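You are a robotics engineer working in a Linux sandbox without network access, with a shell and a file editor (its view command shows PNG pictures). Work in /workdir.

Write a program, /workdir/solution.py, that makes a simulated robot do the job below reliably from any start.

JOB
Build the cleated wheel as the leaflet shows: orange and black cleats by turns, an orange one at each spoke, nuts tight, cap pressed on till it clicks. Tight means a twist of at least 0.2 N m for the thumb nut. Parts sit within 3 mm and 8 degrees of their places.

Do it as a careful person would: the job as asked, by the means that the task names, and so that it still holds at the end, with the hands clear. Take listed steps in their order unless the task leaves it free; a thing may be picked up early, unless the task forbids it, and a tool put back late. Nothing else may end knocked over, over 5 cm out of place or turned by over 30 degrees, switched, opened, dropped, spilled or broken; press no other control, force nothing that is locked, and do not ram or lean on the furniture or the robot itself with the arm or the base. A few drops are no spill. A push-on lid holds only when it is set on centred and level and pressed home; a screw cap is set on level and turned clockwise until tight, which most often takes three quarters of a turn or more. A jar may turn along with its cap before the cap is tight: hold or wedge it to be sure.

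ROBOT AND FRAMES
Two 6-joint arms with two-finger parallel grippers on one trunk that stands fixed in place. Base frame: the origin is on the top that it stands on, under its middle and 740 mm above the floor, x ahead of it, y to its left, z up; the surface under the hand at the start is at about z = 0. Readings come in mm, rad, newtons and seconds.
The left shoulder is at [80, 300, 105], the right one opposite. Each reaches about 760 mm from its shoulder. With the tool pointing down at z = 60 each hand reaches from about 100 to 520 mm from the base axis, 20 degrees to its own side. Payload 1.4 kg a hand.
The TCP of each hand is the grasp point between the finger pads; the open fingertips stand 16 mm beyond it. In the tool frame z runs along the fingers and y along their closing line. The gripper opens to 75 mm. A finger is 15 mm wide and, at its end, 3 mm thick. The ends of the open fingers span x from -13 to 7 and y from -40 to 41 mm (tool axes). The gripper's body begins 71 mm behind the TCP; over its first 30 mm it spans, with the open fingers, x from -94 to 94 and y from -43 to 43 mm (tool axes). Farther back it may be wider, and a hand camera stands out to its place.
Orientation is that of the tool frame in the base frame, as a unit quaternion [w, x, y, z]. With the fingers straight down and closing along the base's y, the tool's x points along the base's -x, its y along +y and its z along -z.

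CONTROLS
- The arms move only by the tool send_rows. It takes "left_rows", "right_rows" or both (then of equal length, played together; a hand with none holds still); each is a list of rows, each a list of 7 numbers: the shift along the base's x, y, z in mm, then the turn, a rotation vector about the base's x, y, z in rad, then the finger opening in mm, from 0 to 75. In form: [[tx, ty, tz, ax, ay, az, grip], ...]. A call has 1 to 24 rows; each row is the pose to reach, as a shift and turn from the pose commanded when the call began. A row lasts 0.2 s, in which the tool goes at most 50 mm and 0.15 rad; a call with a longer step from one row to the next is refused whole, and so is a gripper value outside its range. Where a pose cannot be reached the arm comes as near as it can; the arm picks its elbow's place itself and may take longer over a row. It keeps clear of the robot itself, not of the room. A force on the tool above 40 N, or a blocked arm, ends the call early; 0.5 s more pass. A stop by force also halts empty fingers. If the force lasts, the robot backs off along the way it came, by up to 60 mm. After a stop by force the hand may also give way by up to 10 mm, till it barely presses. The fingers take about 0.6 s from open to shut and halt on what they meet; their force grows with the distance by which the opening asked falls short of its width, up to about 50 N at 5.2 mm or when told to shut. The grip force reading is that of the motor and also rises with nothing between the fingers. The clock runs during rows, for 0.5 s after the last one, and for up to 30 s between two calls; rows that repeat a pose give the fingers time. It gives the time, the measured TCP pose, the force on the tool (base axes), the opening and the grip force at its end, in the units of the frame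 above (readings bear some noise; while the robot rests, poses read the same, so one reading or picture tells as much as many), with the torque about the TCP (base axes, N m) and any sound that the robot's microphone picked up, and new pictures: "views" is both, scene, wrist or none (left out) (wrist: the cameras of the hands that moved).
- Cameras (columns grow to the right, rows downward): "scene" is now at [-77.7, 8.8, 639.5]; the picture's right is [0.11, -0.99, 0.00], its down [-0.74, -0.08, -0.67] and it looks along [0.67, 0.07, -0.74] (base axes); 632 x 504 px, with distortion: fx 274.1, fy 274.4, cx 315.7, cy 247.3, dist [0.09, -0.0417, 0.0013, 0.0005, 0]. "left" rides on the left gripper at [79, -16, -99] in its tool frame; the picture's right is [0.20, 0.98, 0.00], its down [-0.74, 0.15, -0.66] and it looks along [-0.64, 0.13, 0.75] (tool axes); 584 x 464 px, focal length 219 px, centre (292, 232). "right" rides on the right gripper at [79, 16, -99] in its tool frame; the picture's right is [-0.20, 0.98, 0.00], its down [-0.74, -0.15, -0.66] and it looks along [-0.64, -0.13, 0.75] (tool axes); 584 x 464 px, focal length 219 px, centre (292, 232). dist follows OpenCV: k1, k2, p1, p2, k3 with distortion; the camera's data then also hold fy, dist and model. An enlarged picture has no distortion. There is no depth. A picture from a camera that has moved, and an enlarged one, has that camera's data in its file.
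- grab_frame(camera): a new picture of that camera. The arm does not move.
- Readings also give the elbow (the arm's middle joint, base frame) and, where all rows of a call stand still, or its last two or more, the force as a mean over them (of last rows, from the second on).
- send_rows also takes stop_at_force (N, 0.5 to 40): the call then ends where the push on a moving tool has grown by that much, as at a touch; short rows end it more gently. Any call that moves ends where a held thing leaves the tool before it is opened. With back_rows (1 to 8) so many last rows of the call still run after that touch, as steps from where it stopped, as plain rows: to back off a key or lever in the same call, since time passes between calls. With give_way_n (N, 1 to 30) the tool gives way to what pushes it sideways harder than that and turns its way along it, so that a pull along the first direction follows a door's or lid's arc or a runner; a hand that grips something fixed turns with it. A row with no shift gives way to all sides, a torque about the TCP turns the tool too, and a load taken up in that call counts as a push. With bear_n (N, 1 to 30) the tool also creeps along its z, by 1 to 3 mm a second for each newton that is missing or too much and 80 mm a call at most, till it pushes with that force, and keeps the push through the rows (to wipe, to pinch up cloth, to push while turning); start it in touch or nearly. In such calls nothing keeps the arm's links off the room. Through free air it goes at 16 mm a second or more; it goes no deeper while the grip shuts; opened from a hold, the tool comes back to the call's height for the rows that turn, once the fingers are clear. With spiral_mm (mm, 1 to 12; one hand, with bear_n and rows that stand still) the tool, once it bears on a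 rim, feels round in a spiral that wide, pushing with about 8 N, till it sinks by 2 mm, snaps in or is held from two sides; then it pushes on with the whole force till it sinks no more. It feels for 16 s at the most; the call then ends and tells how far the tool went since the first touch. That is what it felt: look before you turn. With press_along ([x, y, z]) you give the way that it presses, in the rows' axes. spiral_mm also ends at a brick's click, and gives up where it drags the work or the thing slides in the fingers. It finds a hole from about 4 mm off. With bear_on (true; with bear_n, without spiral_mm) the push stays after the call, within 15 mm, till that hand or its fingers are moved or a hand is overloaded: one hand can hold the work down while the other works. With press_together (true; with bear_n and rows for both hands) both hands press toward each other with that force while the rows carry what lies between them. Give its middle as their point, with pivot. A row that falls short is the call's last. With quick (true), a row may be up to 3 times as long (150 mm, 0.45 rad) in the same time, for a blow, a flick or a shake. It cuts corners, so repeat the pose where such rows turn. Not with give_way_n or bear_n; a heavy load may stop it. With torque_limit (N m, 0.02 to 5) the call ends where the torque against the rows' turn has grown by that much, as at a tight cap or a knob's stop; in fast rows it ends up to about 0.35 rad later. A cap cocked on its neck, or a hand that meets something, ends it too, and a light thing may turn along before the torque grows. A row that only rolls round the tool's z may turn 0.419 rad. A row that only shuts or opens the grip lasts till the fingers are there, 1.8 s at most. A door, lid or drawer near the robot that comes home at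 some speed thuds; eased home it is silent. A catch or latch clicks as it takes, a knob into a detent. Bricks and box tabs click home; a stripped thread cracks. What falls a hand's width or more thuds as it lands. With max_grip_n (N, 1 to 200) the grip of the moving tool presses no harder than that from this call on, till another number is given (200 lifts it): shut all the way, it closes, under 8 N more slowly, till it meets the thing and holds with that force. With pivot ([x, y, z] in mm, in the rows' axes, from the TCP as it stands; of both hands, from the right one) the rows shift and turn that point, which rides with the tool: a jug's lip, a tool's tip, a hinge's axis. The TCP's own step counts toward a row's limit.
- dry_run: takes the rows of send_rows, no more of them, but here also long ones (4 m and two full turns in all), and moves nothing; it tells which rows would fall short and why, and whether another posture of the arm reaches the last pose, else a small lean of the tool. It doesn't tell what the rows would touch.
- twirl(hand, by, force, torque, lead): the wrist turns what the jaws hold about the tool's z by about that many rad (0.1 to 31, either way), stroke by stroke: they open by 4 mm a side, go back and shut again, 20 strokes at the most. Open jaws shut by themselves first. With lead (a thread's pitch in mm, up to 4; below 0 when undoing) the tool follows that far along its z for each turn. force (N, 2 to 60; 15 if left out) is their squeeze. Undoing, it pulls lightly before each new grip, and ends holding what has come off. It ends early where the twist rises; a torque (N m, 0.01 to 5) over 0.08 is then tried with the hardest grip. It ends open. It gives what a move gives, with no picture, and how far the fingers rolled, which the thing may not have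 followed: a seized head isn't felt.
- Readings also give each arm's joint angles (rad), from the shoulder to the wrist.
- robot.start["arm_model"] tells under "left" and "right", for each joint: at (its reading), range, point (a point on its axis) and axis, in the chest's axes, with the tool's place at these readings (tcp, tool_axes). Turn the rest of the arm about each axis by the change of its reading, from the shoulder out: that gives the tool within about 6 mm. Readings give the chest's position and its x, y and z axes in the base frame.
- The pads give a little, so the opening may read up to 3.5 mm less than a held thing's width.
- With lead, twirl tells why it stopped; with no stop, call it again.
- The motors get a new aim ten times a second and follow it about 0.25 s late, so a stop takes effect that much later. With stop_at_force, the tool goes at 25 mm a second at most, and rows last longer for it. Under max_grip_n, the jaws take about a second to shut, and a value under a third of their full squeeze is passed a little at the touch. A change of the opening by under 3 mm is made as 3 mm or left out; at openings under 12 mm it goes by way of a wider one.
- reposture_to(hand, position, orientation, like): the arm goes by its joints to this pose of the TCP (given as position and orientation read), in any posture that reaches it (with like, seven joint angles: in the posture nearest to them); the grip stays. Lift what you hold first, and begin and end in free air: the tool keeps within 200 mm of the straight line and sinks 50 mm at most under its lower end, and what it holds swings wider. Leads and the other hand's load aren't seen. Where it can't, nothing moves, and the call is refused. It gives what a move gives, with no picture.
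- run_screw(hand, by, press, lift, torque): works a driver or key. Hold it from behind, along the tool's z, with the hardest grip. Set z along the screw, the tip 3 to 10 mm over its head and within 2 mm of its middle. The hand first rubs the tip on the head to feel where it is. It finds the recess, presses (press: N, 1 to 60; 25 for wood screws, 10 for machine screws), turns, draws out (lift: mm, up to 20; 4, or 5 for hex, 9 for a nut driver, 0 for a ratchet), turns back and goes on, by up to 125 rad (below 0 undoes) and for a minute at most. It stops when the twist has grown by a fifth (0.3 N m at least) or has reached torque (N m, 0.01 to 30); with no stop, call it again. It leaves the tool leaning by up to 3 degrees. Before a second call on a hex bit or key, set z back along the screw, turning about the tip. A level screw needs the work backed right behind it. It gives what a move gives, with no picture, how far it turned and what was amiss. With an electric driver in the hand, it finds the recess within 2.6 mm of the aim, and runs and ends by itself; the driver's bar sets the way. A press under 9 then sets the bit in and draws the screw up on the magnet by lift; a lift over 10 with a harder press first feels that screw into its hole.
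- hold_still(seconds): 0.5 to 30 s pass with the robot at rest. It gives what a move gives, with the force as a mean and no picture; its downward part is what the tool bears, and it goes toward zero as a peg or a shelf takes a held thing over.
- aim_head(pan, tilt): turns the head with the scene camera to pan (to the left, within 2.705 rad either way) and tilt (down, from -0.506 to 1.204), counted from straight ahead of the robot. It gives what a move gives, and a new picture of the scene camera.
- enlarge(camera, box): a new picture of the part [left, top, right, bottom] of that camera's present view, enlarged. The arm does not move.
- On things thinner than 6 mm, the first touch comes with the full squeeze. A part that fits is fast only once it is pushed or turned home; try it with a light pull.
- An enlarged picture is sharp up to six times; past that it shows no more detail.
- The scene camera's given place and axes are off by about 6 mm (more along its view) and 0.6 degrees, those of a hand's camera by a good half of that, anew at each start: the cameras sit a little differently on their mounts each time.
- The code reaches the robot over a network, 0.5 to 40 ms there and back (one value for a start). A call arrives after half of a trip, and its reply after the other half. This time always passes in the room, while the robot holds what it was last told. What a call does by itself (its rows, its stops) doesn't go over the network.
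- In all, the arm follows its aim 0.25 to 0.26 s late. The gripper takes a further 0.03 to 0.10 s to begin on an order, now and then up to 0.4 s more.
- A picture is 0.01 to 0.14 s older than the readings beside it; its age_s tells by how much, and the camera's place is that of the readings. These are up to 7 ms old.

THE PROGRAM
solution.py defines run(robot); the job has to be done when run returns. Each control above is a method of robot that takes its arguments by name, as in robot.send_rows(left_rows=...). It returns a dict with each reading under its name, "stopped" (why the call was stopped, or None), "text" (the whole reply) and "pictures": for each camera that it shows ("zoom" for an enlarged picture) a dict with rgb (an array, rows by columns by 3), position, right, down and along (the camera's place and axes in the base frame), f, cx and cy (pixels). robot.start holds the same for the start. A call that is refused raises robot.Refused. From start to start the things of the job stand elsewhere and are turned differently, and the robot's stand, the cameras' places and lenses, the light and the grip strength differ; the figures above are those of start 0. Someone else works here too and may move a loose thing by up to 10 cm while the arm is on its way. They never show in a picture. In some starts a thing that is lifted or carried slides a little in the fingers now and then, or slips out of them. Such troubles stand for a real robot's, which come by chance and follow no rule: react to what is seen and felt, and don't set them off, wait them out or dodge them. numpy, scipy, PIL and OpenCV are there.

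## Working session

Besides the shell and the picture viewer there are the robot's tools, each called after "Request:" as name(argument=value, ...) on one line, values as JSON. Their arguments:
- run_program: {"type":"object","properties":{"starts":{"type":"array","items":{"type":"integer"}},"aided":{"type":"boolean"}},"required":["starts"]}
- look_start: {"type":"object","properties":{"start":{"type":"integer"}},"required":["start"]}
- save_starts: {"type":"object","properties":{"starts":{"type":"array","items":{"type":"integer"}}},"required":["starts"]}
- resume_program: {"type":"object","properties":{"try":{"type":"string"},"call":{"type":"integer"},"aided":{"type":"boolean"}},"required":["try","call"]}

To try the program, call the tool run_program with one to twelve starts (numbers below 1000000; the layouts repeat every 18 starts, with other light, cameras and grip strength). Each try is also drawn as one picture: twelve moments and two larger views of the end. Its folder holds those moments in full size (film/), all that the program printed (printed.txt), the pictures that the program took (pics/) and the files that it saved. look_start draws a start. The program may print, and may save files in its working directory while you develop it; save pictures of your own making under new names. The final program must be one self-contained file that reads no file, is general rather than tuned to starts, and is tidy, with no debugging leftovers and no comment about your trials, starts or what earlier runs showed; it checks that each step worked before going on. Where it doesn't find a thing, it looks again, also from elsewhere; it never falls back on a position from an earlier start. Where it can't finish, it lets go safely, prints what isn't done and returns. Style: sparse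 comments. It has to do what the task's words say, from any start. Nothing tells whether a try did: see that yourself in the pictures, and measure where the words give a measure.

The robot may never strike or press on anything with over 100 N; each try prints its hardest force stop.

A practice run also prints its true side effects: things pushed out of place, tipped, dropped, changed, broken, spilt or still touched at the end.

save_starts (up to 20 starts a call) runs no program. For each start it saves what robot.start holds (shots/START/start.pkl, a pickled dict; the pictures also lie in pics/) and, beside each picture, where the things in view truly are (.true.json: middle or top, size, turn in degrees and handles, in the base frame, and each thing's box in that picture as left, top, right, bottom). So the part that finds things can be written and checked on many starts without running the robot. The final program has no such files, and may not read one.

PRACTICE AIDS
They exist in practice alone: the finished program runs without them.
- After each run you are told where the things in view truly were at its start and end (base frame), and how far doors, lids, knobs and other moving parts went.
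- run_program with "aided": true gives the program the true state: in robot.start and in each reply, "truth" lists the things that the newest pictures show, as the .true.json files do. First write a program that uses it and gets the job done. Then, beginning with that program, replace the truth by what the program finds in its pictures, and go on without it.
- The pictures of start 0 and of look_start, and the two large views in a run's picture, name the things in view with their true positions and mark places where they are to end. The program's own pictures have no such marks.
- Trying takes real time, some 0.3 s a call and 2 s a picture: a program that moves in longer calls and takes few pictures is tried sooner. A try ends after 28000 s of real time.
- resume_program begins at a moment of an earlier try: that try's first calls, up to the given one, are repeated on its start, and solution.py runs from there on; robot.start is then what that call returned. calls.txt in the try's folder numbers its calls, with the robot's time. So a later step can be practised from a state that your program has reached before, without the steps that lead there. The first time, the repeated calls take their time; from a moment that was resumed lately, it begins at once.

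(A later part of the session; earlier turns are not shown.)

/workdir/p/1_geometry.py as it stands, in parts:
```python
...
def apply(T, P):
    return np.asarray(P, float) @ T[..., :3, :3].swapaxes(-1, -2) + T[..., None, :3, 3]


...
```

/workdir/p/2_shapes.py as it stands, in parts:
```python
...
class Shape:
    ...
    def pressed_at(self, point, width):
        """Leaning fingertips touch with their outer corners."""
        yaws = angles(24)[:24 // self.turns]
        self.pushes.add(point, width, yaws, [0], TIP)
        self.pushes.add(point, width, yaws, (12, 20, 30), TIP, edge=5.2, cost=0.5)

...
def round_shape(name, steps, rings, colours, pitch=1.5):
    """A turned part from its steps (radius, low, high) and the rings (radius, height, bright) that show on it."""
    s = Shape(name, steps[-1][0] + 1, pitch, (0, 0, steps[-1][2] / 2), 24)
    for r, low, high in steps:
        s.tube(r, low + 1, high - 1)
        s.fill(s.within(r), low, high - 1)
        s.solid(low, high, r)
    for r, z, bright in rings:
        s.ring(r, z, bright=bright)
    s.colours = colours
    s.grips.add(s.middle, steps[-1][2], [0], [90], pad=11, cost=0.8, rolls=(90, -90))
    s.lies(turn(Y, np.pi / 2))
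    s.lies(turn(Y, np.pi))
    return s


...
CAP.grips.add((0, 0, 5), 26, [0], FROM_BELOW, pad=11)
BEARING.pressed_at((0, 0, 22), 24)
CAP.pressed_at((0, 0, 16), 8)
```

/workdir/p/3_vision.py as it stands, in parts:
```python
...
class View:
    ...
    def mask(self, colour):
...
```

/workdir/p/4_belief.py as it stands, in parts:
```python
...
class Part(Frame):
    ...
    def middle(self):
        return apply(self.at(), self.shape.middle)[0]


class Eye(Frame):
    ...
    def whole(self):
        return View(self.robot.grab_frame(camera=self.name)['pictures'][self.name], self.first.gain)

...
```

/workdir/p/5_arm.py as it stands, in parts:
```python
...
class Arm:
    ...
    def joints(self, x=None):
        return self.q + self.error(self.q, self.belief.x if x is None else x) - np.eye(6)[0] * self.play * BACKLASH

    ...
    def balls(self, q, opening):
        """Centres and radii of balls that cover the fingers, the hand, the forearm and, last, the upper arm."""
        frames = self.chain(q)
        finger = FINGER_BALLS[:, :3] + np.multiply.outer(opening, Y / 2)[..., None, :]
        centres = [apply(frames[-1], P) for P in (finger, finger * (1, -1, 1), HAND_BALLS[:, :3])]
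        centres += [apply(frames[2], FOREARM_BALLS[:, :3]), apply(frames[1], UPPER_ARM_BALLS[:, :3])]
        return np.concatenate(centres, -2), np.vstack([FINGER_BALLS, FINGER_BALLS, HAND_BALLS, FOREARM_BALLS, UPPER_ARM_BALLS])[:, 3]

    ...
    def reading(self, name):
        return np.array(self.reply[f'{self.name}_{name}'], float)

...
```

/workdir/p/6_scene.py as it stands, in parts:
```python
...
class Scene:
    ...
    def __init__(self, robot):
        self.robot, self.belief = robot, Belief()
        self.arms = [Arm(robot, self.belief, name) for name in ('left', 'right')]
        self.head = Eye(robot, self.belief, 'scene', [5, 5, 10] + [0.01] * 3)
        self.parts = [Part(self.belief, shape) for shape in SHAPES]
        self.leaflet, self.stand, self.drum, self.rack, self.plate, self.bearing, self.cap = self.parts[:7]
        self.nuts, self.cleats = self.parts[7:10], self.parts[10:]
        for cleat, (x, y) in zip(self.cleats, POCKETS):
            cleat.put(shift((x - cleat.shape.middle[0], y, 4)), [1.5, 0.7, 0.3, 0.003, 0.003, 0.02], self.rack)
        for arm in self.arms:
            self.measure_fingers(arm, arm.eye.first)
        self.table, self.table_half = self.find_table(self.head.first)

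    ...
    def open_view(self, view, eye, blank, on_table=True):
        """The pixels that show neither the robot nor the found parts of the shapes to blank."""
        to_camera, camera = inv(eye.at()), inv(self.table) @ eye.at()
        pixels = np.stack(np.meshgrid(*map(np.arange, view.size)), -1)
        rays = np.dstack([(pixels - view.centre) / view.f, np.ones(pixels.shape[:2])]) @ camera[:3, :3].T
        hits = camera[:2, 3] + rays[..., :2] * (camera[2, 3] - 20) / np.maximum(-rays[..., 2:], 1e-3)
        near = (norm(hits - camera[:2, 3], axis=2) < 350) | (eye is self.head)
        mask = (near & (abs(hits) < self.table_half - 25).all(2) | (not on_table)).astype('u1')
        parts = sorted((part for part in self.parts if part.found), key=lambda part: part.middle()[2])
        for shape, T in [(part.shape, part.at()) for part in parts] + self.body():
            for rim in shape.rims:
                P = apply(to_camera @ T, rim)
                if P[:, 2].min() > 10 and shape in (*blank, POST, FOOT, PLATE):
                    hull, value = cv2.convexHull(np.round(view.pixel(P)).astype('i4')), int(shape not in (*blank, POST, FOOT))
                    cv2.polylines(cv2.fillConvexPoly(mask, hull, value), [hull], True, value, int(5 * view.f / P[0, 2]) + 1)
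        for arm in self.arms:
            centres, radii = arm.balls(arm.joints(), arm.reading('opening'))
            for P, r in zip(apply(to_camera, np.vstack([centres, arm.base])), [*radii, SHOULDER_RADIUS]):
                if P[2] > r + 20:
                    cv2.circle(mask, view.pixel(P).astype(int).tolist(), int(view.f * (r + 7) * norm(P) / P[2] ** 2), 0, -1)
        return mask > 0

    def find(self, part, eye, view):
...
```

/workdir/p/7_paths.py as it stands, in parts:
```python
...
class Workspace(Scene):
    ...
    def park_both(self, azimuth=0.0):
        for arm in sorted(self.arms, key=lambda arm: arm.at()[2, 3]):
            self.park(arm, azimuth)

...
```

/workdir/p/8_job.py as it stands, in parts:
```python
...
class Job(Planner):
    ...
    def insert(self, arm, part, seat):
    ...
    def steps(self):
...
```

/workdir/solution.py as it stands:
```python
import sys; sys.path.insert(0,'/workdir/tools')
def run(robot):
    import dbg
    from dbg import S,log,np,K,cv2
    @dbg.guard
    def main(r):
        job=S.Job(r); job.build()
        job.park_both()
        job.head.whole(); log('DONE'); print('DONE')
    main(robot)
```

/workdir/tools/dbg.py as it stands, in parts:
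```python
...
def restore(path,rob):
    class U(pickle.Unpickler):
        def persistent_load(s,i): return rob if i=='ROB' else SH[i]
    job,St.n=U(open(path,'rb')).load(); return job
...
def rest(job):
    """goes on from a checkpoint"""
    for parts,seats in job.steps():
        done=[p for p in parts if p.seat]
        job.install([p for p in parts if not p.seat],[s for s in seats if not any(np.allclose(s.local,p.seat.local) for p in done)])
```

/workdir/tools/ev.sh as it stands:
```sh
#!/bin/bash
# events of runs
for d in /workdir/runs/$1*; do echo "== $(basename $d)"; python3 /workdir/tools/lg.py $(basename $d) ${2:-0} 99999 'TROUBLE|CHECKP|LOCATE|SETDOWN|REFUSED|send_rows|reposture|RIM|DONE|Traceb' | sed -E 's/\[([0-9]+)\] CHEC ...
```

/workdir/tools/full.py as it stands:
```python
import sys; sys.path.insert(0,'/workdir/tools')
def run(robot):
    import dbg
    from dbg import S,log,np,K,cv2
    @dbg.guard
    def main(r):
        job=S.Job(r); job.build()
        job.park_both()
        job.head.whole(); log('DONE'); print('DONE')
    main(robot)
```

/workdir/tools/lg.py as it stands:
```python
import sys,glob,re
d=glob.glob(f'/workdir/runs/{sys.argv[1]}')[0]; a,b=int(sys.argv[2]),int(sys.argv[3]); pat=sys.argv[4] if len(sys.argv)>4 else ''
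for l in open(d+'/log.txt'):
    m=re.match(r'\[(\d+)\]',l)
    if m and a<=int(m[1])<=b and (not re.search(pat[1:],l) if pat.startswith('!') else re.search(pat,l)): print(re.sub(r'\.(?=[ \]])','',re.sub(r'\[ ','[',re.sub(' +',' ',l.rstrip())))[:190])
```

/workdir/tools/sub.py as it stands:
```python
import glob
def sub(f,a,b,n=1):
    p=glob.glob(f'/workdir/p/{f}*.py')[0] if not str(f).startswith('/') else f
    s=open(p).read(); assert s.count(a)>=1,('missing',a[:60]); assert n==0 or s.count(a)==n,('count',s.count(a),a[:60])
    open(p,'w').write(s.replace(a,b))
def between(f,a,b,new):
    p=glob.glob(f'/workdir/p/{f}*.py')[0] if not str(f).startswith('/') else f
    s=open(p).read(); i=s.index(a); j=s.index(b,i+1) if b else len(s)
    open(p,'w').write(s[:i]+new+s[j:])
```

Request:
run_program(starts=[0,1,2,3,5,6])

```text
start 0: the program ran to its end; ended at 626 s after 731 calls; force stops 0; side effects: none; picture: runs/041_start0/film.png
truly, at the start (base frame, mm): wheel drum middle [252.0, 250.0, 23.0], turned -95.0 degrees; tall cleat middle [355.0, -171.0, 27.0], turned -82.0 degrees; low cleat middle [368.0, -270.0, 27.0], turned -82.0 degrees; tall cleat middle [361.0, -220.0, 27.0], turned -82.0 degrees; low cleat middle [374.0, -319.0, 27.0], turned -82.0 degrees; tall cleat middle [404.0, -164.0, 27.0], turned -82.0 degrees; low cleat middle [417.0, -263.0, 27.0], turned -82.0 degrees; tall cleat middle [411.0, -213.0, 27.0], turned -82.0 degrees; low cleat middle [424.0, -313.0, 27.0], turned -82.0 degrees; tall cleat middle [454.0, -157.0, 27.0], turned -82.0 degrees; low cleat middle [467.0, -256.0, 27.0], turned -82.0 degrees; tall cleat middle [460.0, -207.0, 27.0], turned -82.0 degrees; low cleat middle [474.0, -306.0, 27.0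], turned -82.0 degrees; clamp plate middle [292.0, 446.0, 8.0], turned -114.0 degrees; flanged bearing middle [470.0, 240.0, 11.0], turned -83.0 degrees; thumb nut middle [261.0, -339.0, 13.0], turned -65.0 degrees
truly, at the end (base frame, mm): wheel drum middle [275.0, -75.0, 58.0], turned -90.0 degrees; tall cleat middle [314.0, -143.0, 58.0], turned -60.0 degrees; low cleat middle [275.0, -151.0, 58.0], turned -90.0 degrees; tall cleat middle [196.0, -75.0, 58.0], turned -180.0 degrees; low cleat middle [274.0, 0.0, 58.0], turned 89.0 degrees; tall cleat middle [236.0, -143.0, 58.0], turned -120.0 degrees; low cleat middle [210.0, -38.0, 58.0], turned 148.0 degrees; tall cleat middle [353.0, -75.0, 58.0], turned 0.0 degrees; low cleat middle [340.0, -37.0, 58.0], turned 30.0 degrees; tall cleat middle [236.0, -8.0, 58.0], turned 118.0 degrees; low cleat middle [210.0, -113.0, 58.0], turned -149.0 degrees; tall cleat middle [314.0, -7.0, 58.0], turned 59.0 degrees; low cleat middle [340.0, -113.0, 58.0], turned -31.0 degrees; clamp plate middle [274.0, -75.0, 89.0], turned 150.0 degrees; flanged bearing middle [470.0, 240.0, 11.0], turned -83.0 degrees; thumb nut middle [261.0, -339.0, 13.0], turned -65.0 degrees
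~~~~~~^^^^^^
  File "/workdir/p/8_job.py", line 313, in settle
    self.tighten(part)
    ~~~~~~~~~~~~^^^^^^
  File "/workdir/p/8_job.py", line 266, in tighten
    raise Trouble('no room to turn a thumb nut')
sol.Trouble: no room to turn a thumb nut

start 1: the program ran to its end; ended at 703 s after 779 calls; force stops 0; side effects: none; picture: runs/041_start1/film.png
truly, at the start (base frame, mm): wheel drum middle [271.0, 209.0, 23.0], turned -109.0 degrees; tall cleat middle [258.0, -215.0, 27.0], turned -72.0 degrees; low cleat middle [290.0, -310.0, 27.0], turned -72.0 degrees; tall cleat middle [274.0, -263.0, 27.0], turned -72.0 degrees; low cleat middle [305.0, -358.0, 27.0], turned -72.0 degrees; tall cleat middle [306.0, -200.0, 27.0], turned -72.0 degrees; low cleat middle [337.0, -295.0, 27.0], turned -72.0 degrees; tall cleat middle [321.0, -247.0, 27.0], turned -72.0 degrees; low cleat middle [353.0, -342.0, 27.0], turned -72.0 degrees; tall cleat middle [353.0, -184.0, 27.0], turned -72.0 degrees; low cleat middle [385.0, -279.0, 27.0], turned -72.0 degrees; tall cleat middle [369.0, -232.0, 27.0], turned -72.0 degrees; low cleat middle [400.0, -327.0, 27.0], turned -72.0 degrees; clamp plate middle [242.0, 463.0, 8.0], turned -130.0 degrees; flanged bearing middle [413.0, 319.0, 11.0], turned -72.0 degrees; thumb nut middle [319.0, -419.0, 13.0], turned -87.0 degrees
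truly, at the end (base frame, mm): wheel drum middle [275.0, -75.0, 58.0], turned 150.0 degrees; tall cleat middle [236.0, -8.0, 58.0], turned 120.0 degrees; low cleat middle [340.0, -38.0, 58.0], turned 27.0 degrees; tall cleat middle [314.0, -7.0, 58.0], turned 60.0 degrees; low cleat middle [209.0, -38.0, 58.0], turned 150.0 degrees; tall cleat middle [354.0, -75.0, 58.0], turned 0.0 degrees; low cleat middle [211.0, -113.0, 58.0], turned -150.0 degrees; tall cleat middle [236.0, -143.0, 58.0], turned -122.0 degrees; low cleat middle [340.0, -112.0, 58.0], turned -30.0 degrees; tall cleat middle [315.0, -143.0, 58.0], turned -60.0 degrees; low cleat middle [275.0, -150.0, 58.0], turned -91.0 degrees; tall cleat middle [197.0, -76.0, 58.0], turned -180.0 degrees; low cleat middle [275.0, 0.0, 58.0], turned 90.0 degrees; clamp plate middle [275.0, -75.0, 89.0], turned 150.0 degrees; flanged bearing middle [413.0, 319.0, 11.0], turned -72.0 degrees; thumb nut middle [299.0, -33.0, 104.0], turned 0.0 degrees
~~~~~~^^^^^^
  File "/workdir/p/8_job.py", line 313, in settle
    self.tighten(part)
    ~~~~~~~~~~~~^^^^^^
  File "/workdir/p/8_job.py", line 266, in tighten
    raise Trouble('no room to turn a thumb nut')
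sol.Trouble: no room to turn a thumb nut

start 2: the program ran to its end; ended at 141 s after 120 calls; force stops 0; side effects: none; picture: runs/041_start2/film.png
truly, at the start (base frame, mm): wheel drum middle [235.0, 202.0, 23.0], turned -102.0 degrees; tall cleat middle [243.0, -193.0, 27.0], turned -85.0 degrees; low cleat middle [251.0, -292.0, 27.0], turned -85.0 degrees; tall cleat middle [247.0, -243.0, 27.0], turned -85.0 degrees; low cleat middle [255.0, -342.0, 27.0], turned -85.0 degrees; tall cleat middle [293.0, -189.0, 27.0], turned -85.0 degrees; low cleat middle [301.0, -288.0, 27.0], turned -85.0 degrees; tall cleat middle [297.0, -239.0, 27.0], turned -85.0 degrees; low cleat middle [305.0, -338.0, 27.0], turned -85.0 degrees; tall cleat middle [343.0, -185.0, 27.0], turned -85.0 degrees; low cleat middle [351.0, -284.0, 27.0], turned -85.0 degrees; tall cleat middle [347.0, -235.0, 27.0], turned -85.0 degrees; low cleat middle [355.0, -334.0, 27.0], turned -85.0 degrees; clamp plate middle [286.0, 397.0, 8.0], turned -84.0 degrees; flanged bearing middle [488.0, 246.0, 11.0], turned -71.0 degrees; thumb nut middle [162.0, -315.0, 13.0], turned -87.0 degrees
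truly, at the end (base frame, mm): wheel drum middle [235.0, 202.0, 23.0], turned -102.0 degrees; tall cleat middle [243.0, -193.0, 27.0], turned -85.0 degrees; low cleat middle [251.0, -292.0, 27.0], turned -85.0 degrees; tall cleat middle [247.0, -243.0, 27.0], turned -85.0 degrees; low cleat middle [255.0, -342.0, 27.0], turned -85.0 degrees; tall cleat middle [293.0, -189.0, 27.0], turned -85.0 degrees; low cleat middle [301.0, -288.0, 27.0], turned -85.0 degrees; tall cleat middle [297.0, -239.0, 27.0], turned -85.0 degrees; low cleat middle [305.0, -338.0, 27.0], turned -85.0 degrees; tall cleat middle [343.0, -185.0, 27.0], turned -85.0 degrees; low cleat middle [351.0, -284.0, 27.0], turned -85.0 degrees; tall cleat middle [347.0, -235.0, 27.0], turned -85.0 degrees; low cleat middle [355.0, -334.0, 27.0], turned -85.0 degrees; clamp plate middle [286.0, 397.0, 8.0], turned -84.0 degrees; flanged bearing middle [488.0, 246.0, 11.0], turned -71.0 degrees; thumb nut middle [162.0, -315.0, 13.0], turned -87.0 degrees
rch(self.parts[3:10])
    ~~~~~~~~~~~^^^^^^^^^^^^^^^^^^
  File "/workdir/p/7_paths.py", line 216, in search
    raise Trouble('cannot find the ' + ', '.join(part.shape.name for part in parts if not part.found))
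sol.Trouble: cannot find the thumb nut

start 3: the program ran to its end; ended at 621 s after 721 calls; force stops 0; side effects: none; picture: runs/041_start3/film.png
truly, at the start (base frame, mm): wheel drum middle [228.0, 226.0, 23.0], turned -44.0 degrees; tall cleat middle [331.0, -220.0, 27.0], turned -80.0 degrees; low cleat middle [348.0, -319.0, 27.0], turned -80.0 degrees; tall cleat middle [339.0, -270.0, 27.0], turned -80.0 degrees; low cleat middle [357.0, -368.0, 27.0], turned -80.0 degrees; tall cleat middle [380.0, -212.0, 27.0], turned -80.0 degrees; low cleat middle [397.0, -310.0, 27.0], turned -80.0 degrees; tall cleat middle [389.0, -261.0, 27.0], turned -80.0 degrees; low cleat middle [406.0, -360.0, 27.0], turned -80.0 degrees; tall cleat middle [429.0, -203.0, 27.0], turned -80.0 degrees; low cleat middle [447.0, -302.0, 27.0], turned -80.0 degrees; tall cleat middle [438.0, -252.0, 27.0], turned -80.0 degrees; low cleat middle [455.0, -351.0, 27.0], turned -80.0 degrees; clamp plate middle [377.0, 447.0, 8.0], turned -82.0 degrees; flanged bearing middle [425.0, 301.0, 11.0], turned -76.0 degrees; thumb nut middle [147.0, -456.0, 13.0], turned -104.0 degrees
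truly, at the end (base frame, mm): wheel drum middle [275.0, -75.0, 58.0], turned -90.0 degrees; tall cleat middle [314.0, -143.0, 58.0], turned -61.0 degrees; low cleat middle [210.0, -38.0, 58.0], turned 152.0 degrees; tall cleat middle [236.0, -7.0, 58.0], turned 117.0 degrees; low cleat middle [340.0, -112.0, 58.0], turned -28.0 degrees; tall cleat middle [236.0, -143.0, 58.0], turned -120.0 degrees; low cleat middle [210.0, -113.0, 58.0], turned -150.0 degrees; tall cleat middle [314.0, -7.0, 58.0], turned 59.0 degrees; low cleat middle [275.0, 1.0, 58.0], turned 90.0 degrees; tall cleat middle [197.0, -75.0, 58.0], turned 180.0 degrees; low cleat middle [276.0, -150.0, 58.0], turned -88.0 degrees; tall cleat middle [353.0, -74.0, 58.0], turned 2.0 degrees; low cleat middle [340.0, -37.0, 58.0], turned 29.0 degrees; clamp plate middle [275.0, -75.0, 89.0], turned 151.0 degrees; flanged bearing middle [425.0, 301.0, 11.0], turned -76.0 degrees; thumb nut middle [147.0, -456.0, 13.0], turned -104.0 degrees
~~~~~~^^^^^^
  File "/workdir/p/8_job.py", line 313, in settle
    self.tighten(part)
    ~~~~~~~~~~~~^^^^^^
  File "/workdir/p/8_job.py", line 266, in tighten
    raise Trouble('no room to turn a thumb nut')
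sol.Trouble: no room to turn a thumb nut

start 5: the program ran to its end; ended at 635 s after 722 calls; force stops 0; side effects: none; picture: runs/041_start5/film.png
truly, at the start (base frame, mm): wheel drum middle [120.0, -107.0, 23.0], turned -15.0 degrees; tall cleat middle [413.0, -284.0, 27.0], turned -62.0 degrees; low cleat middle [460.0, -372.0, 27.0], turned -62.0 degrees; tall cleat middle [436.0, -328.0, 27.0], turned -62.0 degrees; low cleat middle [484.0, -416.0, 27.0], turned -62.0 degrees; tall cleat middle [457.0, -260.0, 27.0], turned -62.0 degrees; low cleat middle [504.0, -348.0, 27.0], turned -62.0 degrees; tall cleat middle [480.0, -304.0, 27.0], turned -62.0 degrees; low cleat middle [528.0, -392.0, 27.0], turned -62.0 degrees; tall cleat middle [501.0, -237.0, 27.0], turned -62.0 degrees; low cleat middle [548.0, -325.0, 27.0], turned -62.0 degrees; tall cleat middle [524.0, -281.0, 27.0], turned -62.0 degrees; low cleat middle [572.0, -369.0, 27.0], turned -62.0 degrees; clamp plate middle [-72.0, 185.0, 8.0], turned -53.0 degrees; flanged bearing middle [45.0, 103.0, 11.0], turned -65.0 degrees; thumb nut middle [546.0, -497.0, 13.0], turned -46.0 degrees
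truly, at the end (base frame, mm): wheel drum middle [318.0, -212.0, 58.0], turned -45.0 degrees; tall cleat middle [338.0, -288.0, 58.0], turned -75.0 degrees; low cleat middle [264.0, -159.0, 58.0], turned 133.0 degrees; tall cleat middle [297.0, -137.0, 58.0], turned 105.0 degrees; low cleat middle [337.0, -140.0, 58.0], turned 76.0 degrees; tall cleat middle [394.0, -232.0, 58.0], turned -15.0 degrees; low cleat middle [390.0, -192.0, 58.0], turned 14.0 degrees; tall cleat middle [373.0, -156.0, 58.0], turned 45.0 degrees; low cleat middle [371.0, -265.0, 58.0], turned -45.0 degrees; tall cleat middle [242.0, -193.0, 58.0], turned 167.0 degrees; low cleat middle [245.0, -232.0, 58.0], turned -166.0 degrees; tall cleat middle [263.0, -268.0, 58.0], turned -134.0 degrees; low cleat middle [299.0, -285.0, 58.0], turned -105.0 degrees; clamp plate middle [318.0, -212.0, 89.0], turned -165.0 degrees; flanged bearing middle [45.0, 103.0, 11.0], turned -65.0 degrees; thumb nut middle [546.0, -497.0, 13.0], turned -46.0 degrees
~~~~~~^^^^^^
  File "/workdir/p/8_job.py", line 313, in settle
    self.tighten(part)
    ~~~~~~~~~~~~^^^^^^
  File "/workdir/p/8_job.py", line 266, in tighten
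    raise Trouble('no room to turn a thumb nut')
sol.Trouble: no room to turn a thumb nut

start 6: the program ran to its end; ended at 691 s after 828 calls; force stops 0; side effects: none; picture: runs/041_start6/film.png
truly, at the start (base frame, mm): wheel drum middle [285.0, 212.0, 23.0], turned -89.0 degrees; tall cleat middle [228.0, -182.0, 27.0], turned -97.0 degrees; low cleat middle [217.0, -281.0, 27.0], turned -97.0 degrees; tall cleat middle [222.0, -231.0, 27.0], turned -97.0 degrees; low cleat middle [211.0, -331.0, 27.0], turned -97.0 degrees; tall cleat middle [278.0, -188.0, 27.0], turned -97.0 degrees; low cleat middle [266.0, -287.0, 27.0], turned -97.0 degrees; tall cleat middle [272.0, -237.0, 27.0], turned -97.0 degrees; low cleat middle [260.0, -337.0, 27.0], turned -97.0 degrees; tall cleat middle [328.0, -193.0, 27.0], turned -97.0 degrees; low cleat middle [316.0, -293.0, 27.0], turned -97.0 degrees; tall cleat middle [322.0, -243.0, 27.0], turned -97.0 degrees; low cleat middle [310.0, -342.0, 27.0], turned -97.0 degrees; clamp plate middle [225.0, 431.0, 8.0], turned -141.0 degrees; flanged bearing middle [416.0, 301.0, 11.0], turned -115.0 degrees; thumb nut middle [336.0, -429.0, 13.0], turned -93.0 degrees
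truly, at the end (base frame, mm): wheel drum middle [274.0, -75.0, 58.0], turned -90.0 degrees; tall cleat middle [353.0, -76.0, 58.0], turned 0.0 degrees; low cleat middle [210.0, -113.0, 58.0], turned -150.0 degrees; tall cleat middle [235.0, -143.0, 58.0], turned -120.0 degrees; low cleat middle [340.0, -113.0, 58.0], turned -30.0 degrees; tall cleat middle [196.0, -75.0, 58.0], turned 179.0 degrees; low cleat middle [274.0, -151.0, 58.0], turned -90.0 degrees; tall cleat middle [314.0, -143.0, 58.0], turned -60.0 degrees; low cleat middle [340.0, -38.0, 58.0], turned 30.0 degrees; tall cleat middle [314.0, -7.0, 58.0], turned 60.0 degrees; low cleat middle [209.0, -38.0, 58.0], turned 150.0 degrees; tall cleat middle [236.0, -7.0, 58.0], turned 119.0 degrees; low cleat middle [275.0, 0.0, 58.0], turned 90.0 degrees; clamp plate middle [274.0, -75.0, 89.0], turned 150.0 degrees; flanged bearing middle [416.0, 301.0, 11.0], turned -115.0 degrees; thumb nut middle [247.0, -414.0, 13.0], turned -89.0 degrees
~~~~~~^^^^^^
  File "/workdir/p/8_job.py", line 313, in settle
    self.tighten(part)
    ~~~~~~~~~~~~^^^^^^
  File "/workdir/p/8_job.py", line 266, in tighten
    raise Trouble('no room to turn a thumb nut')
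sol.Trouble: no room to turn a thumb nut
```

```bash
cd /workdir; tools/ev.sh 041 0 400; python3 tools/lg.py 041_start2 0 999 'find|move' | cut -c1-90 | tail -42
```

```text
== 041_start0
54;99;135;166;203;245;[282] RIM;303;337;392;431;[463] RIM;505;538;572;608;669;[702] TROUBLE no room to turn a thumb nut;[707] TROUBLE no room to turn a thumb nut;[710] TROUBLE no room to turn a thumb nut;[713] TROUBLE no room to turn a thumb nut;[716] TROUBLE no room to turn a thumb nut;[719] TROUBLE no room to turn a thumb nut;[722] TROUBLE no room to turn a thumb nut;[725] TROUBLE no room to tur

== 041_start1
70;[75] TROUBLE the drum is not where it was;130;173;232;281;315;347;389;432;466;501;[515] send_rows ['stopped in row 4 (right hand): the held thing left the tool;[516] TROUBLE the right arm stopped: stopped in row 4 (right hand): the held thing left the tool;[536] LOCATE black cleat [336 -284 10] True [333.3 -286.9 18.6] [-0.29 0.87 0.4 ];568;600;632;710;[750] TROUBLE no room to turn a thumb nut;

== 041_start2
[120] Traceback (most recent call last):;

== 041_start3
54;[61] TROUBLE the drum is not where it was;110;159;211;245;276;309;343;382;433;477;511;549;582;659;[692] TROUBLE no room to turn a thumb nut;[697] TROUBLE no room to turn a thumb nut;[700] TROUBLE no room to turn a thumb nut;[703] TROUBLE no room to turn a thumb nut;[706] TROUBLE no room to turn a thumb nut;[709] TROUBLE no room to turn a thumb nut;[712] TROUBLE no room to turn a thumb nut;[715]

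== 041_start5
55;89;128;182;215;258;291;332;400;434;470;504;552;588;[602] SETDOWN;654;[693] TROUBLE no room to turn a thumb nut;[698] TROUBLE no room to turn a thumb nut;[701] TROUBLE no room to turn a thumb nut;[704] TROUBLE no room to turn a thumb nut;[707] TROUBLE no room to turn a thumb nut;[710] TROUBLE no room to turn a thumb nut;[713] TROUBLE no room to turn a thumb nut;[716] TROUBLE no room to turn a th

== 041_start6
54;[123] RIM;137;196;316;354;390;423;455;493;538;579;615;647;[675] RIM;694;[733] RIM;762;[799] TROUBLE no room to turn a thumb nut;[804] TROUBLE no room to turn a thumb nut;[807] TROUBLE no room to turn a thumb nut;[810] TROUBLE no room to turn a thumb nut;[813] TROUBLE no room to turn a thumb nut;[816] TROUBLE no room to turn a thumb nut;[819] TROUBLE no room to turn a thumb nut;[822] TROUBLE no 

[60] move left 1 [255 357 296] err [1 -1.2 0.3] [-6 -4 4 -7 -23 -23] F [-0.1 0.1 0.4]
[62] move right 1 [470 -167 151] err [0.6 -0.8 1.8] [-1 -0 -8 5 4 -1] F [-1.1 0.7 0.3]
[63] find thumb nut right False [0 0 0 0 0]
[64] find thumb nut scene False [0 0 0 0 0]
[66] move right 1 [264 -359 295] err [-0.4 0.4 -0.5] [1 -5 6 -3 -1 -1] F [-0.3 0.3 -0.3]
[68] move left 1 [424 111 159] err [-1 -1.4 0.8] [3 -4 2 -1 -1 -0] F [-1.6 1.2 0.2]
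[69] find thumb nut left False [0 0 0 0 0]
[70] find thumb nut scene False [0 0 0 0 0]
[72] move left 1 [255 357 296] err [-1 2.3 -0.5] [-3 -3 4 -2 10 -6] F [0.1 0.1 -0.2]
[74] move right 1 [469 -242 164] err [-0.9 1.5 -0.7] [3 -5 11 -7 -1 4] F [-2.2 -1.2 -0.8]
[75] find thumb nut right False [0 0 0 0 0]
[76] find thumb nut scene False [0 0 0 0 0]
[78] move right 1 [264 -359 295] err [0.4 -0.2 -0 ] [2 0 1 -2 4 2] F [0.6 0.4 0.8]
[80] move right 1 [284 -228 172] err [0.2 0.5 -1 ] [-1 6 -1 1 -4 -1] F [-0.1 -0.3 0 ]
[81] find thumb nut right False [0 0 0 0 0]
[82] find thumb nut scene False [0 0 0 0 0]
[84] move right 1 [264 -359 295] err [-2.2 -1.7 0.9] [-2 -9 3 -2 11 3] F [0.8 0.2 -0.7]
[86] move left 1 [420 169 163] err [-0.3 -3.8 1.4] [8 6 -14 9 -4 -3] F [-2.5 -0.3 -0.5]
[87] find thumb nut left False [0 0 0 0 0]
[88] find thumb nut scene False [0 0 0 0 0]
[90] move left 1 [255 357 296] err [-0.2 0.6 -1.1] [4 -10 15 -12 12 12] F [-0.4 -0.2 0.9]
[92] move right 1 [454 -107 166] err [1.1 1.8 0.5] [0 -3 4 -11 -7 -2] F [0.4 0.8 0.8]
[93] find thumb nut right False [0 0 0 0 0]
[94] find thumb nut scene False [0 0 0 0 0]
[96] move right 1 [264 -359 295] err [-1.9 -0.2 -0.2] [4 -8 6 -0 11 5] F [-0.6 -1.3 0.4]
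[98] move left 1 [306 304 158] err [1.7 -1.3 -1.3] [4 8 -2 -3 -4 3] F [-1 0.3 0 ]
[99] find thumb nut left False [0 0 0 0 0]
[100] find thumb nut scene False [0 0 0 0 0]
[102] move left 1 [255 357 296] err [-1.3 1.9 2.2] [-8 -6 -3 -1 1 -7] F [0.4 0.6 0.3]
[104] move right 1 [281 -327 172] err [0.1 1.8 -0.9] [4 2 2 -0 -6 1] F [0.2 -0.7 0.1]
[105] find thumb nut right False [0 0 0 0 0]
[106] find thumb nut scene False [0 0 0 0 0]
[108] move right 1 [469 -242 164] err [-0.2 0.2 0.2] [-1 -2 3 -2 -3 3] F [-2.1 -1 -1.4]
[109] find thumb nut right False [0 0 0 0 0]
[110] find thumb nut scene False [0 0 0 0 0]
[112] move right 1 [264 -359 295] err [0 0.1 0.8] [5 5 -8 6 7 1] F [0.5 0.3 0.8]
[114] move left 1 [429 85 159] err [1 -2.1 1.9] [2 6 -16 6 -3 0] F [-1.7 1 -0.3]
[115] find thumb nut left False [0 0 0 0 0]
[116] find thumb nut scene False [0 0 0 0 0]
[118] move left 1 [263 392 171] err [-0.9 -0.3 -0.7] [6 -3 5 -1 10 3] F [0.9 -0.1 0.7]
[119] find thumb nut left False [0 0 0 0 0]
[120] find thumb nut scene False [0 0 0 0 0]
```

View /workdir/runs/041_start2/pics/000_scene.png

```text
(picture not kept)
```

```bash
cd /workdir && python3 - <<'E'
import sys; sys.path.insert(0,'tools')
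from sub import *
sub(6,"""        for arm in self.arms:
            centres, radii = arm.balls(arm.joints(), arm.reading('opening'))
            for P, r in zip(apply(to_camera, np.vs""","""        vivid = (mask > 0) & (view.mask('brass') | view.mask('red') | view.mask('orange'))
        for arm in self.arms:
            centres, radii = arm.balls(arm.joints(), arm.reading('opening'))
            for P, r in zip(apply(to_camera, np.vs""")
sub(6,"        return mask > 0\n","        return (mask > 0) | vivid\n")
sub(2,"    s.grips.add(s.middle, steps[-1][2], [0], [90], pad=11, cost=0.8, rolls=(90, -90))\n","")
sub(2,"BEARING.pressed_at(","""for turned_part in (NUT, BEARING, CAP):
    turned_part.grips.add(turned_part.middle, 2 * turned_part.middle[2], [0], [90], pad=11, cost=0.8, rolls=(90, -90))
BEARING.pressed_at(""")
E
cat > tools/res.py <<'E'
import sys,os,re; sys.path.insert(0,'/workdir/tools')
def run(robot):
    import dbg
    from dbg import S,log,np,K,cv2
    @dbg.guard
    def main(r):
        job=dbg.restore('/workdir/runs/RUN/ck/CALL.pkl',r); dbg.rest(job)
        job.park_both()
        job.head.whole(); log('DONE'); print('DONE')
    main(robot)
E
cp tools/full.py solution.py
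```

```text
(no output)
```

Request:
run_program(starts=[2,4,5,7,8,10])

```text
start 2: the program ran to its end; ended at 588 s after 739 calls; force stops 0; side effects: none; picture: runs/042_start2/film.png
truly, at the start (base frame, mm): wheel drum middle [235.0, 202.0, 23.0], turned -102.0 degrees; tall cleat middle [243.0, -193.0, 27.0], turned -85.0 degrees; low cleat middle [251.0, -292.0, 27.0], turned -85.0 degrees; tall cleat middle [247.0, -243.0, 27.0], turned -85.0 degrees; low cleat middle [255.0, -342.0, 27.0], turned -85.0 degrees; tall cleat middle [293.0, -189.0, 27.0], turned -85.0 degrees; low cleat middle [301.0, -288.0, 27.0], turned -85.0 degrees; tall cleat middle [297.0, -239.0, 27.0], turned -85.0 degrees; low cleat middle [305.0, -338.0, 27.0], turned -85.0 degrees; tall cleat middle [343.0, -185.0, 27.0], turned -85.0 degrees; low cleat middle [351.0, -284.0, 27.0], turned -85.0 degrees; tall cleat middle [347.0, -235.0, 27.0], turned -85.0 degrees; low cleat middle [355.0, -334.0, 27.0], turned -85.0 degrees; clamp plate middle [286.0, 397.0, 8.0], turned -84.0 degrees; flanged bearing middle [488.0, 246.0, 11.0], turned -71.0 degrees; thumb nut middle [162.0, -315.0, 13.0], turned -87.0 degrees
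truly, at the end (base frame, mm): wheel drum middle [275.0, -76.0, 58.0], turned -90.0 degrees; tall cleat middle [314.0, -143.0, 58.0], turned -60.0 degrees; low cleat middle [209.0, -38.0, 58.0], turned 150.0 degrees; tall cleat middle [197.0, -76.0, 58.0], turned -180.0 degrees; low cleat middle [210.0, -113.0, 58.0], turned -149.0 degrees; tall cleat middle [236.0, -144.0, 58.0], turned -116.0 degrees; low cleat middle [275.0, -1.0, 58.0], turned 86.0 degrees; tall cleat middle [314.0, -8.0, 58.0], turned 60.0 degrees; low cleat middle [275.0, -151.0, 58.0], turned -91.0 degrees; tall cleat middle [235.0, -8.0, 58.0], turned 120.0 degrees; clamp plate middle [275.0, -75.0, 89.0], turned 150.0 degrees; flanged bearing middle [488.0, 246.0, 11.0], turned -71.0 degrees; thumb nut middle [162.0, -315.0, 13.0], turned -87.0 degrees; thumb nut middle [299.0, -461.0, 13.0], turned -107.0 degrees; thumb nut middle [486.0, -335.0, 13.0], turned -113.0 degrees; hub cap middle [396.0, 245.0, 8.0], turned -97.0 degrees
e "/workdir/p/7_paths.py", line 106, in go
    self.travel(arm, goal)
    ~~~~~~~~~~~^^^^^^^^^^^
  File "/workdir/p/7_paths.py", line 88, in travel
    raise Trouble(f'no clear way for the {arm.name} arm')
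sol.Trouble: no clear way for the right arm

start 4: the program ran to its end; ended at 1516 s after 1409 calls; force stops 0; side effects: none; picture: runs/042_start4/film.png
truly, at the start (base frame, mm): wheel drum middle [221.0, 220.0, 23.0], turned -67.0 degrees; tall cleat middle [275.0, -174.0, 27.0], turned -90.0 degrees; low cleat middle [276.0, -274.0, 27.0], turned -90.0 degrees; tall cleat middle [275.0, -224.0, 27.0], turned -90.0 degrees; low cleat middle [276.0, -324.0, 27.0], turned -90.0 degrees; tall cleat middle [325.0, -174.0, 27.0], turned -90.0 degrees; low cleat middle [326.0, -274.0, 27.0], turned -90.0 degrees; tall cleat middle [325.0, -224.0, 27.0], turned -90.0 degrees; low cleat middle [326.0, -324.0, 27.0], turned -90.0 degrees; tall cleat middle [375.0, -174.0, 27.0], turned -90.0 degrees; low cleat middle [376.0, -274.0, 27.0], turned -90.0 degrees; tall cleat middle [375.0, -224.0, 27.0], turned -90.0 degrees; low cleat middle [376.0, -324.0, 27.0], turned -90.0 degrees; clamp plate middle [389.0, 468.0, 8.0], turned -85.0 degrees; flanged bearing middle [261.0, 370.0, 11.0], turned -98.0 degrees; thumb nut middle [302.0, -457.0, 13.0], turned -59.0 degrees
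truly, at the end (base frame, mm): wheel drum middle [275.0, -75.0, 58.0], turned 150.0 degrees; tall cleat middle [197.0, -75.0, 58.0], turned 180.0 degrees; low cleat middle [210.0, -113.0, 58.0], turned -150.0 degrees; tall cleat middle [236.0, -143.0, 58.0], turned -118.0 degrees; low cleat middle [275.0, -1.0, 58.0], turned 89.0 degrees; tall cleat middle [353.0, -75.0, 58.0], turned 1.0 degrees; low cleat middle [275.0, -151.0, 58.0], turned -91.0 degrees; tall cleat middle [236.0, -8.0, 58.0], turned 120.0 degrees; low cleat middle [340.0, -38.0, 58.0], turned 31.0 degrees; tall cleat middle [314.0, -143.0, 58.0], turned -62.0 degrees; low cleat middle [210.0, -38.0, 58.0], turned 150.0 degrees; tall cleat middle [314.0, -8.0, 58.0], turned 59.0 degrees; low cleat middle [340.0, -113.0, 58.0], turned -30.0 degrees; clamp plate middle [275.0, -75.0, 89.0], turned 150.0 degrees; flanged bearing middle [275.0, -75.0, 96.0], turned 113.0 degrees; thumb nut middle [299.0, -33.0, 98.0], turned -62.0 degrees
DONE

start 5: the program ran to its end; ended at 1068 s after 983 calls; force stops 0; side effects: none; picture: runs/042_start5/film.png
truly, at the start (base frame, mm): wheel drum middle [120.0, -107.0, 23.0], turned -15.0 degrees; tall cleat middle [413.0, -284.0, 27.0], turned -62.0 degrees; low cleat middle [460.0, -372.0, 27.0], turned -62.0 degrees; tall cleat middle [436.0, -328.0, 27.0], turned -62.0 degrees; low cleat middle [484.0, -416.0, 27.0], turned -62.0 degrees; tall cleat middle [457.0, -260.0, 27.0], turned -62.0 degrees; low cleat middle [504.0, -348.0, 27.0], turned -62.0 degrees; tall cleat middle [480.0, -304.0, 27.0], turned -62.0 degrees; low cleat middle [528.0, -392.0, 27.0], turned -62.0 degrees; tall cleat middle [501.0, -237.0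, 27.0], turned -62.0 degrees; low cleat middle [548.0, -325.0, 27.0], turned -62.0 degrees; tall cleat middle [524.0, -281.0, 27.0], turned -62.0 degrees; low cleat middle [572.0, -369.0, 27.0], turned -62.0 degrees; clamp plate middle [-72.0, 185.0, 8.0], turned -53.0 degrees; flanged bearing middle [45.0, 103.0, 11.0], turned -65.0 degrees; thumb nut middle [546.0, -497.0, 13.0], turned -46.0 degrees
truly, at the end (base frame, mm): wheel drum middle [318.0, -212.0, 58.0], turned -45.0 degrees; tall cleat middle [297.0, -136.0, 58.0], turned 105.0 degrees; low cleat middle [265.0, -159.0, 58.0], turned 135.0 degrees; tall cleat middle [338.0, -287.0, 58.0], turned -74.0 degrees; low cleat middle [371.0, -265.0, 58.0], turned -44.0 degrees; tall cleat middle [373.0, -157.0, 58.0], turned 45.0 degrees; low cleat middle [337.0, -139.0, 58.0], turned 74.0 degrees; tall cleat middle [393.0, -232.0, 58.0], turned -16.0 degrees; low cleat middle [390.0, -193.0, 58.0], turned 13.0 degrees; tall cleat middle [242.0, -191.0, 58.0], turned 163.0 degrees; low cleat middle [245.0, -231.0, 58.0], turned -165.0 degrees; tall cleat middle [263.0, -267.0, 58.0], turned -132.0 degrees; low cleat middle [298.0, -284.0, 58.0], turned -102.0 degrees; clamp plate middle [318.0, -212.0, 89.0], turned -45.0 degrees; flanged bearing middle [318.0, -212.0, 96.0], turned -155.0 degrees; thumb nut middle [284.0, -246.0, 98.0], turned -33.0 degrees
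DONE

start 7: the program ran to its end; ended at 1150 s after 1032 calls; force stops 0; side effects: none; picture: runs/042_start7/film.png
truly, at the start (base frame, mm): wheel drum middle [236.0, 235.0, 23.0], turned -90.0 degrees; tall cleat middle [157.0, -214.0, 27.0], turned -75.0 degrees; low cleat middle [184.0, -310.0, 27.0], turned -75.0 degrees; tall cleat middle [171.0, -262.0, 27.0], turned -75.0 degrees; low cleat middle [197.0, -358.0, 27.0], turned -75.0 degrees; tall cleat middle [206.0, -200.0, 27.0], turned -75.0 degrees; low cleat middle [232.0, -297.0, 27.0], turned -75.0 degrees; tall cleat middle [219.0, -249.0, 27.0], turned -75.0 degrees; low cleat middle [245.0, -345.0, 27.0], turned -75.0 degrees; tall cleat middle [254.0, -187.0, 27.0], turned -75.0 degrees; low cleat middle [280.0, -284.0, 27.0], turned -75.0 degrees; tall cleat middle [267.0, -235.0, 27.0], turned -75.0 degrees; low cleat middle [294.0, -332.0, 27.0], turned -75.0 degrees; clamp plate middle [319.0, 447.0, 8.0], turned -125.0 degrees; flanged bearing middle [470.0, 357.0, 11.0], turned -97.0 degrees; thumb nut middle [402.0, -359.0, 13.0], turned -128.0 degrees
truly, at the end (base frame, mm): wheel drum middle [274.0, -75.0, 58.0], turned -90.0 degrees; tall cleat middle [235.0, -143.0, 58.0], turned -120.0 degrees; low cleat middle [209.0, -38.0, 58.0], turned 151.0 degrees; tall cleat middle [196.0, -75.0, 58.0], turned -180.0 degrees; low cleat middle [340.0, -38.0, 58.0], turned 27.0 degrees; tall cleat middle [313.0, -143.0, 58.0], turned -60.0 degrees; low cleat middle [209.0, -112.0, 58.0], turned -150.0 degrees; tall cleat middle [314.0, -8.0, 58.0], turned 57.0 degrees; low cleat middle [275.0, 0.0, 58.0], turned 87.0 degrees; tall cleat middle [235.0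, -7.0, 58.0], turned 120.0 degrees; low cleat middle [274.0, -151.0, 58.0], turned -90.0 degrees; tall cleat middle [353.0, -75.0, 58.0], turned 0.0 degrees; low cleat middle [339.0, -113.0, 58.0], turned -32.0 degrees; clamp plate middle [276.0, -75.0, 89.0], turned 150.0 degrees; flanged bearing middle [275.0, -75.0, 96.0], turned -172.0 degrees; thumb nut middle [299.0, -117.0, 98.0], turned 147.0 degrees
DONE

start 8: the program ran to its end; ended at 1130 s after 1051 calls; force stops 0; side effects: none; picture: runs/042_start8/film.png
truly, at the start (base frame, mm): wheel drum middle [223.0, 218.0, 23.0], turned -88.0 degrees; tall cleat middle [205.0, -206.0, 27.0], turned -89.0 degrees; low cleat middle [206.0, -306.0, 27.0], turned -89.0 degrees; tall cleat middle [205.0, -256.0, 27.0], turned -89.0 degrees; low cleat middle [206.0, -356.0, 27.0], turned -89.0 degrees; tall cleat middle [255.0, -206.0, 27.0], turned -89.0 degrees; low cleat middle [256.0, -306.0, 27.0], turned -89.0 degrees; tall cleat middle [255.0, -256.0, 27.0], turned -89.0 degrees; low cleat middle [256.0, -356.0, 27.0], turned -89.0 degrees; tall cleat middle [305.0, -205.0, 27.0], turned -89.0 degrees; low cleat middle [306.0, -305.0, 27.0], turned -89.0 degrees; tall cleat middle [305.0, -255.0, 27.0], turned -89.0 degrees; low cleat middle [306.0, -355.0, 27.0], turned -89.0 degrees; clamp plate middle [389.0, 438.0, 8.0], turned -83.0 degrees; flanged bearing middle [448.0, 328.0, 11.0], turned -118.0 degrees; thumb nut middle [385.0, -366.0, 13.0], turned -56.0 degrees
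truly, at the end (base frame, mm): wheel drum middle [275.0, -75.0, 58.0], turned 150.0 degrees; tall cleat middle [197.0, -75.0, 58.0], turned 178.0 degrees; low cleat middle [340.0, -113.0, 58.0], turned -32.0 degrees; tall cleat middle [314.0, -8.0, 58.0], turned 62.0 degrees; low cleat middle [210.0, -38.0, 58.0], turned 151.0 degrees; tall cleat middle [235.0, -143.0, 58.0], turned -120.0 degrees; low cleat middle [210.0, -113.0, 58.0], turned -150.0 degrees; tall cleat middle [236.0, -8.0, 58.0], turned 123.0 degrees; low cleat middle [340.0, -38.0, 58.0], turned 29.0 degrees; tall cleat middle [353.0, -75.0, 58.0], turned 2.0 degrees; low cleat middle [275.0, -151.0, 58.0], turned -90.0 degrees; tall cleat middle [314.0, -143.0, 58.0], turned -60.0 degrees; low cleat middle [275.0, 0.0, 58.0], turned 89.0 degrees; clamp plate middle [275.0, -76.0, 89.0], turned 150.0 degrees; flanged bearing middle [275.0, -75.0, 98.0], turned -178.0 degrees; thumb nut middle [299.0, -117.0, 98.0], turned -9.0 degrees
DONE

start 10: the program ran to its end; ended at 1219 s after 1143 calls; force stops 0; side effects: none; picture: runs/042_start10/film.png
truly, at the start (base frame, mm): wheel drum middle [224.0, 233.0, 23.0], turned -63.0 degrees; tall cleat middle [208.0, -198.0, 27.0], turned -93.0 degrees; low cleat middle [204.0, -297.0, 27.0], turned -93.0 degrees; tall cleat middle [206.0, -248.0, 27.0], turned -93.0 degrees; low cleat middle [201.0, -347.0, 27.0], turned -93.0 degrees; tall cleat middle [258.0, -200.0, 27.0], turned -93.0 degrees; low cleat middle [254.0, -300.0, 27.0], turned -93.0 degrees; tall cleat middle [256.0, -250.0, 27.0], turned -93.0 degrees; low cleat middle [251.0, -350.0, 27.0], turned -93.0 degrees; tall cleat middle [308.0, -202.0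, 27.0], turned -93.0 degrees; low cleat middle [303.0, -302.0, 27.0], turned -93.0 degrees; tall cleat middle [306.0, -252.0, 27.0], turned -93.0 degrees; low cleat middle [301.0, -352.0, 27.0], turned -93.0 degrees; clamp plate middle [404.0, 432.0, 8.0], turned -94.0 degrees; flanged bearing middle [483.0, 243.0, 11.0], turned -86.0 degrees; thumb nut middle [301.0, -458.0, 13.0], turned -109.0 degrees
truly, at the end (base frame, mm): wheel drum middle [275.0, -75.0, 58.0], turned -90.0 degrees; tall cleat middle [237.0, -7.0, 58.0], turned 119.0 degrees; low cleat middle [341.0, -112.0, 58.0], turned -29.0 degrees; tall cleat middle [197.0, -75.0, 58.0], turned 180.0 degrees; low cleat middle [210.0, -37.0, 58.0], turned 150.0 degrees; tall cleat middle [236.0, -142.0, 58.0], turned -121.0 degrees; low cleat middle [210.0, -112.0, 58.0], turned -150.0 degrees; tall cleat middle [315.0, -7.0, 58.0], turned 58.0 degrees; low cleat middle [276.0, 1.0, 58.0], turned 90.0 degrees; tall cleat middle [354.0, -75.0, 58.0], turned 0.0 degrees; low cleat middle [275.0, -150.0, 58.0], turned -90.0 degrees; tall cleat middle [314.0, -143.0, 58.0], turned -60.0 degrees; low cleat middle [341.0, -37.0, 58.0], turned 30.0 degrees; clamp plate middle [275.0, -75.0, 89.0], turned 150.0 degrees; flanged bearing middle [275.0, -75.0, 96.0], turned -132.0 degrees; thumb nut middle [299.0, -33.0, 98.0], turned -7.0 degrees
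DONE
```

```bash
cd /workdir; tools/ev.sh 042 0 1300 | sed -E 's/([0-9]+;){3,}/../g'
```

```text
== 042_start10
54;[61] TROUBLE the drum is not where it was;..[1069] TROUBLE the bearing does not go home;1074;[1129] send_rows ['heard: snap'] None;1138;[1143] DONE;

== 042_start2
..[405] RIM;..[588] (row 2: the arm would meet the robot's body; short by 5.0 mm and 0.0 rad)"] None;[590] TROUBLE the right arm stopped: out of reach;[599] (row 2: the arm would meet the robot's body; short by 11.0 mm and 0.0 rad)"] None;[600] TROUBLE the right arm stopped: out of reach;[611] (row 2: the arm would meet the robot's body; short by 6.0 mm and 0.0 rad)"] None;[612] TROUBLE the right arm stopped: out of reach;[622] (row 1: the arm would meet the robot's body; short by 3.0 mm and 0.0 rad)"] None;[623] TROUBLE the right arm stopped: out of reach;[630] (row 2: the arm would meet the robot's body; short by 4.0 mm and 0.0 rad)"] None;[631] TROUBLE the right arm stopped: out of reach;[651] TROUBLE no clear way for the right arm;[678] TROUBLE no clear way for the right arm;[696] TROUBLE no clear way for the right arm;[714] TROUBLE no clear way for the right arm;[739] TROUBLE no clear way for the right arm;[739] Traceback (most recent call last):;

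== 042_start4
..[251] RIM;..[1188] TROUBLE the bearing does not go home;[1290] TROUBLE the bearing does not go home;1342;[1395] send_rows ['heard: snap'] None;1404;[1409] DONE;

== 042_start5
..[562] SETDOWN;613;[645] RIM;..[969] send_rows ['heard: snap'] None;978;[983] DONE;

== 042_start7
..[241] RIM;..[1018] send_rows ['heard: snap'] None;1027;[1032] DONE;

== 042_start8
55;121;[172] RIM;198;[227] RIM;241;278;[306] RIM;..[1037] send_rows ['heard: snap'] None;1046;[1051] DONE;
```

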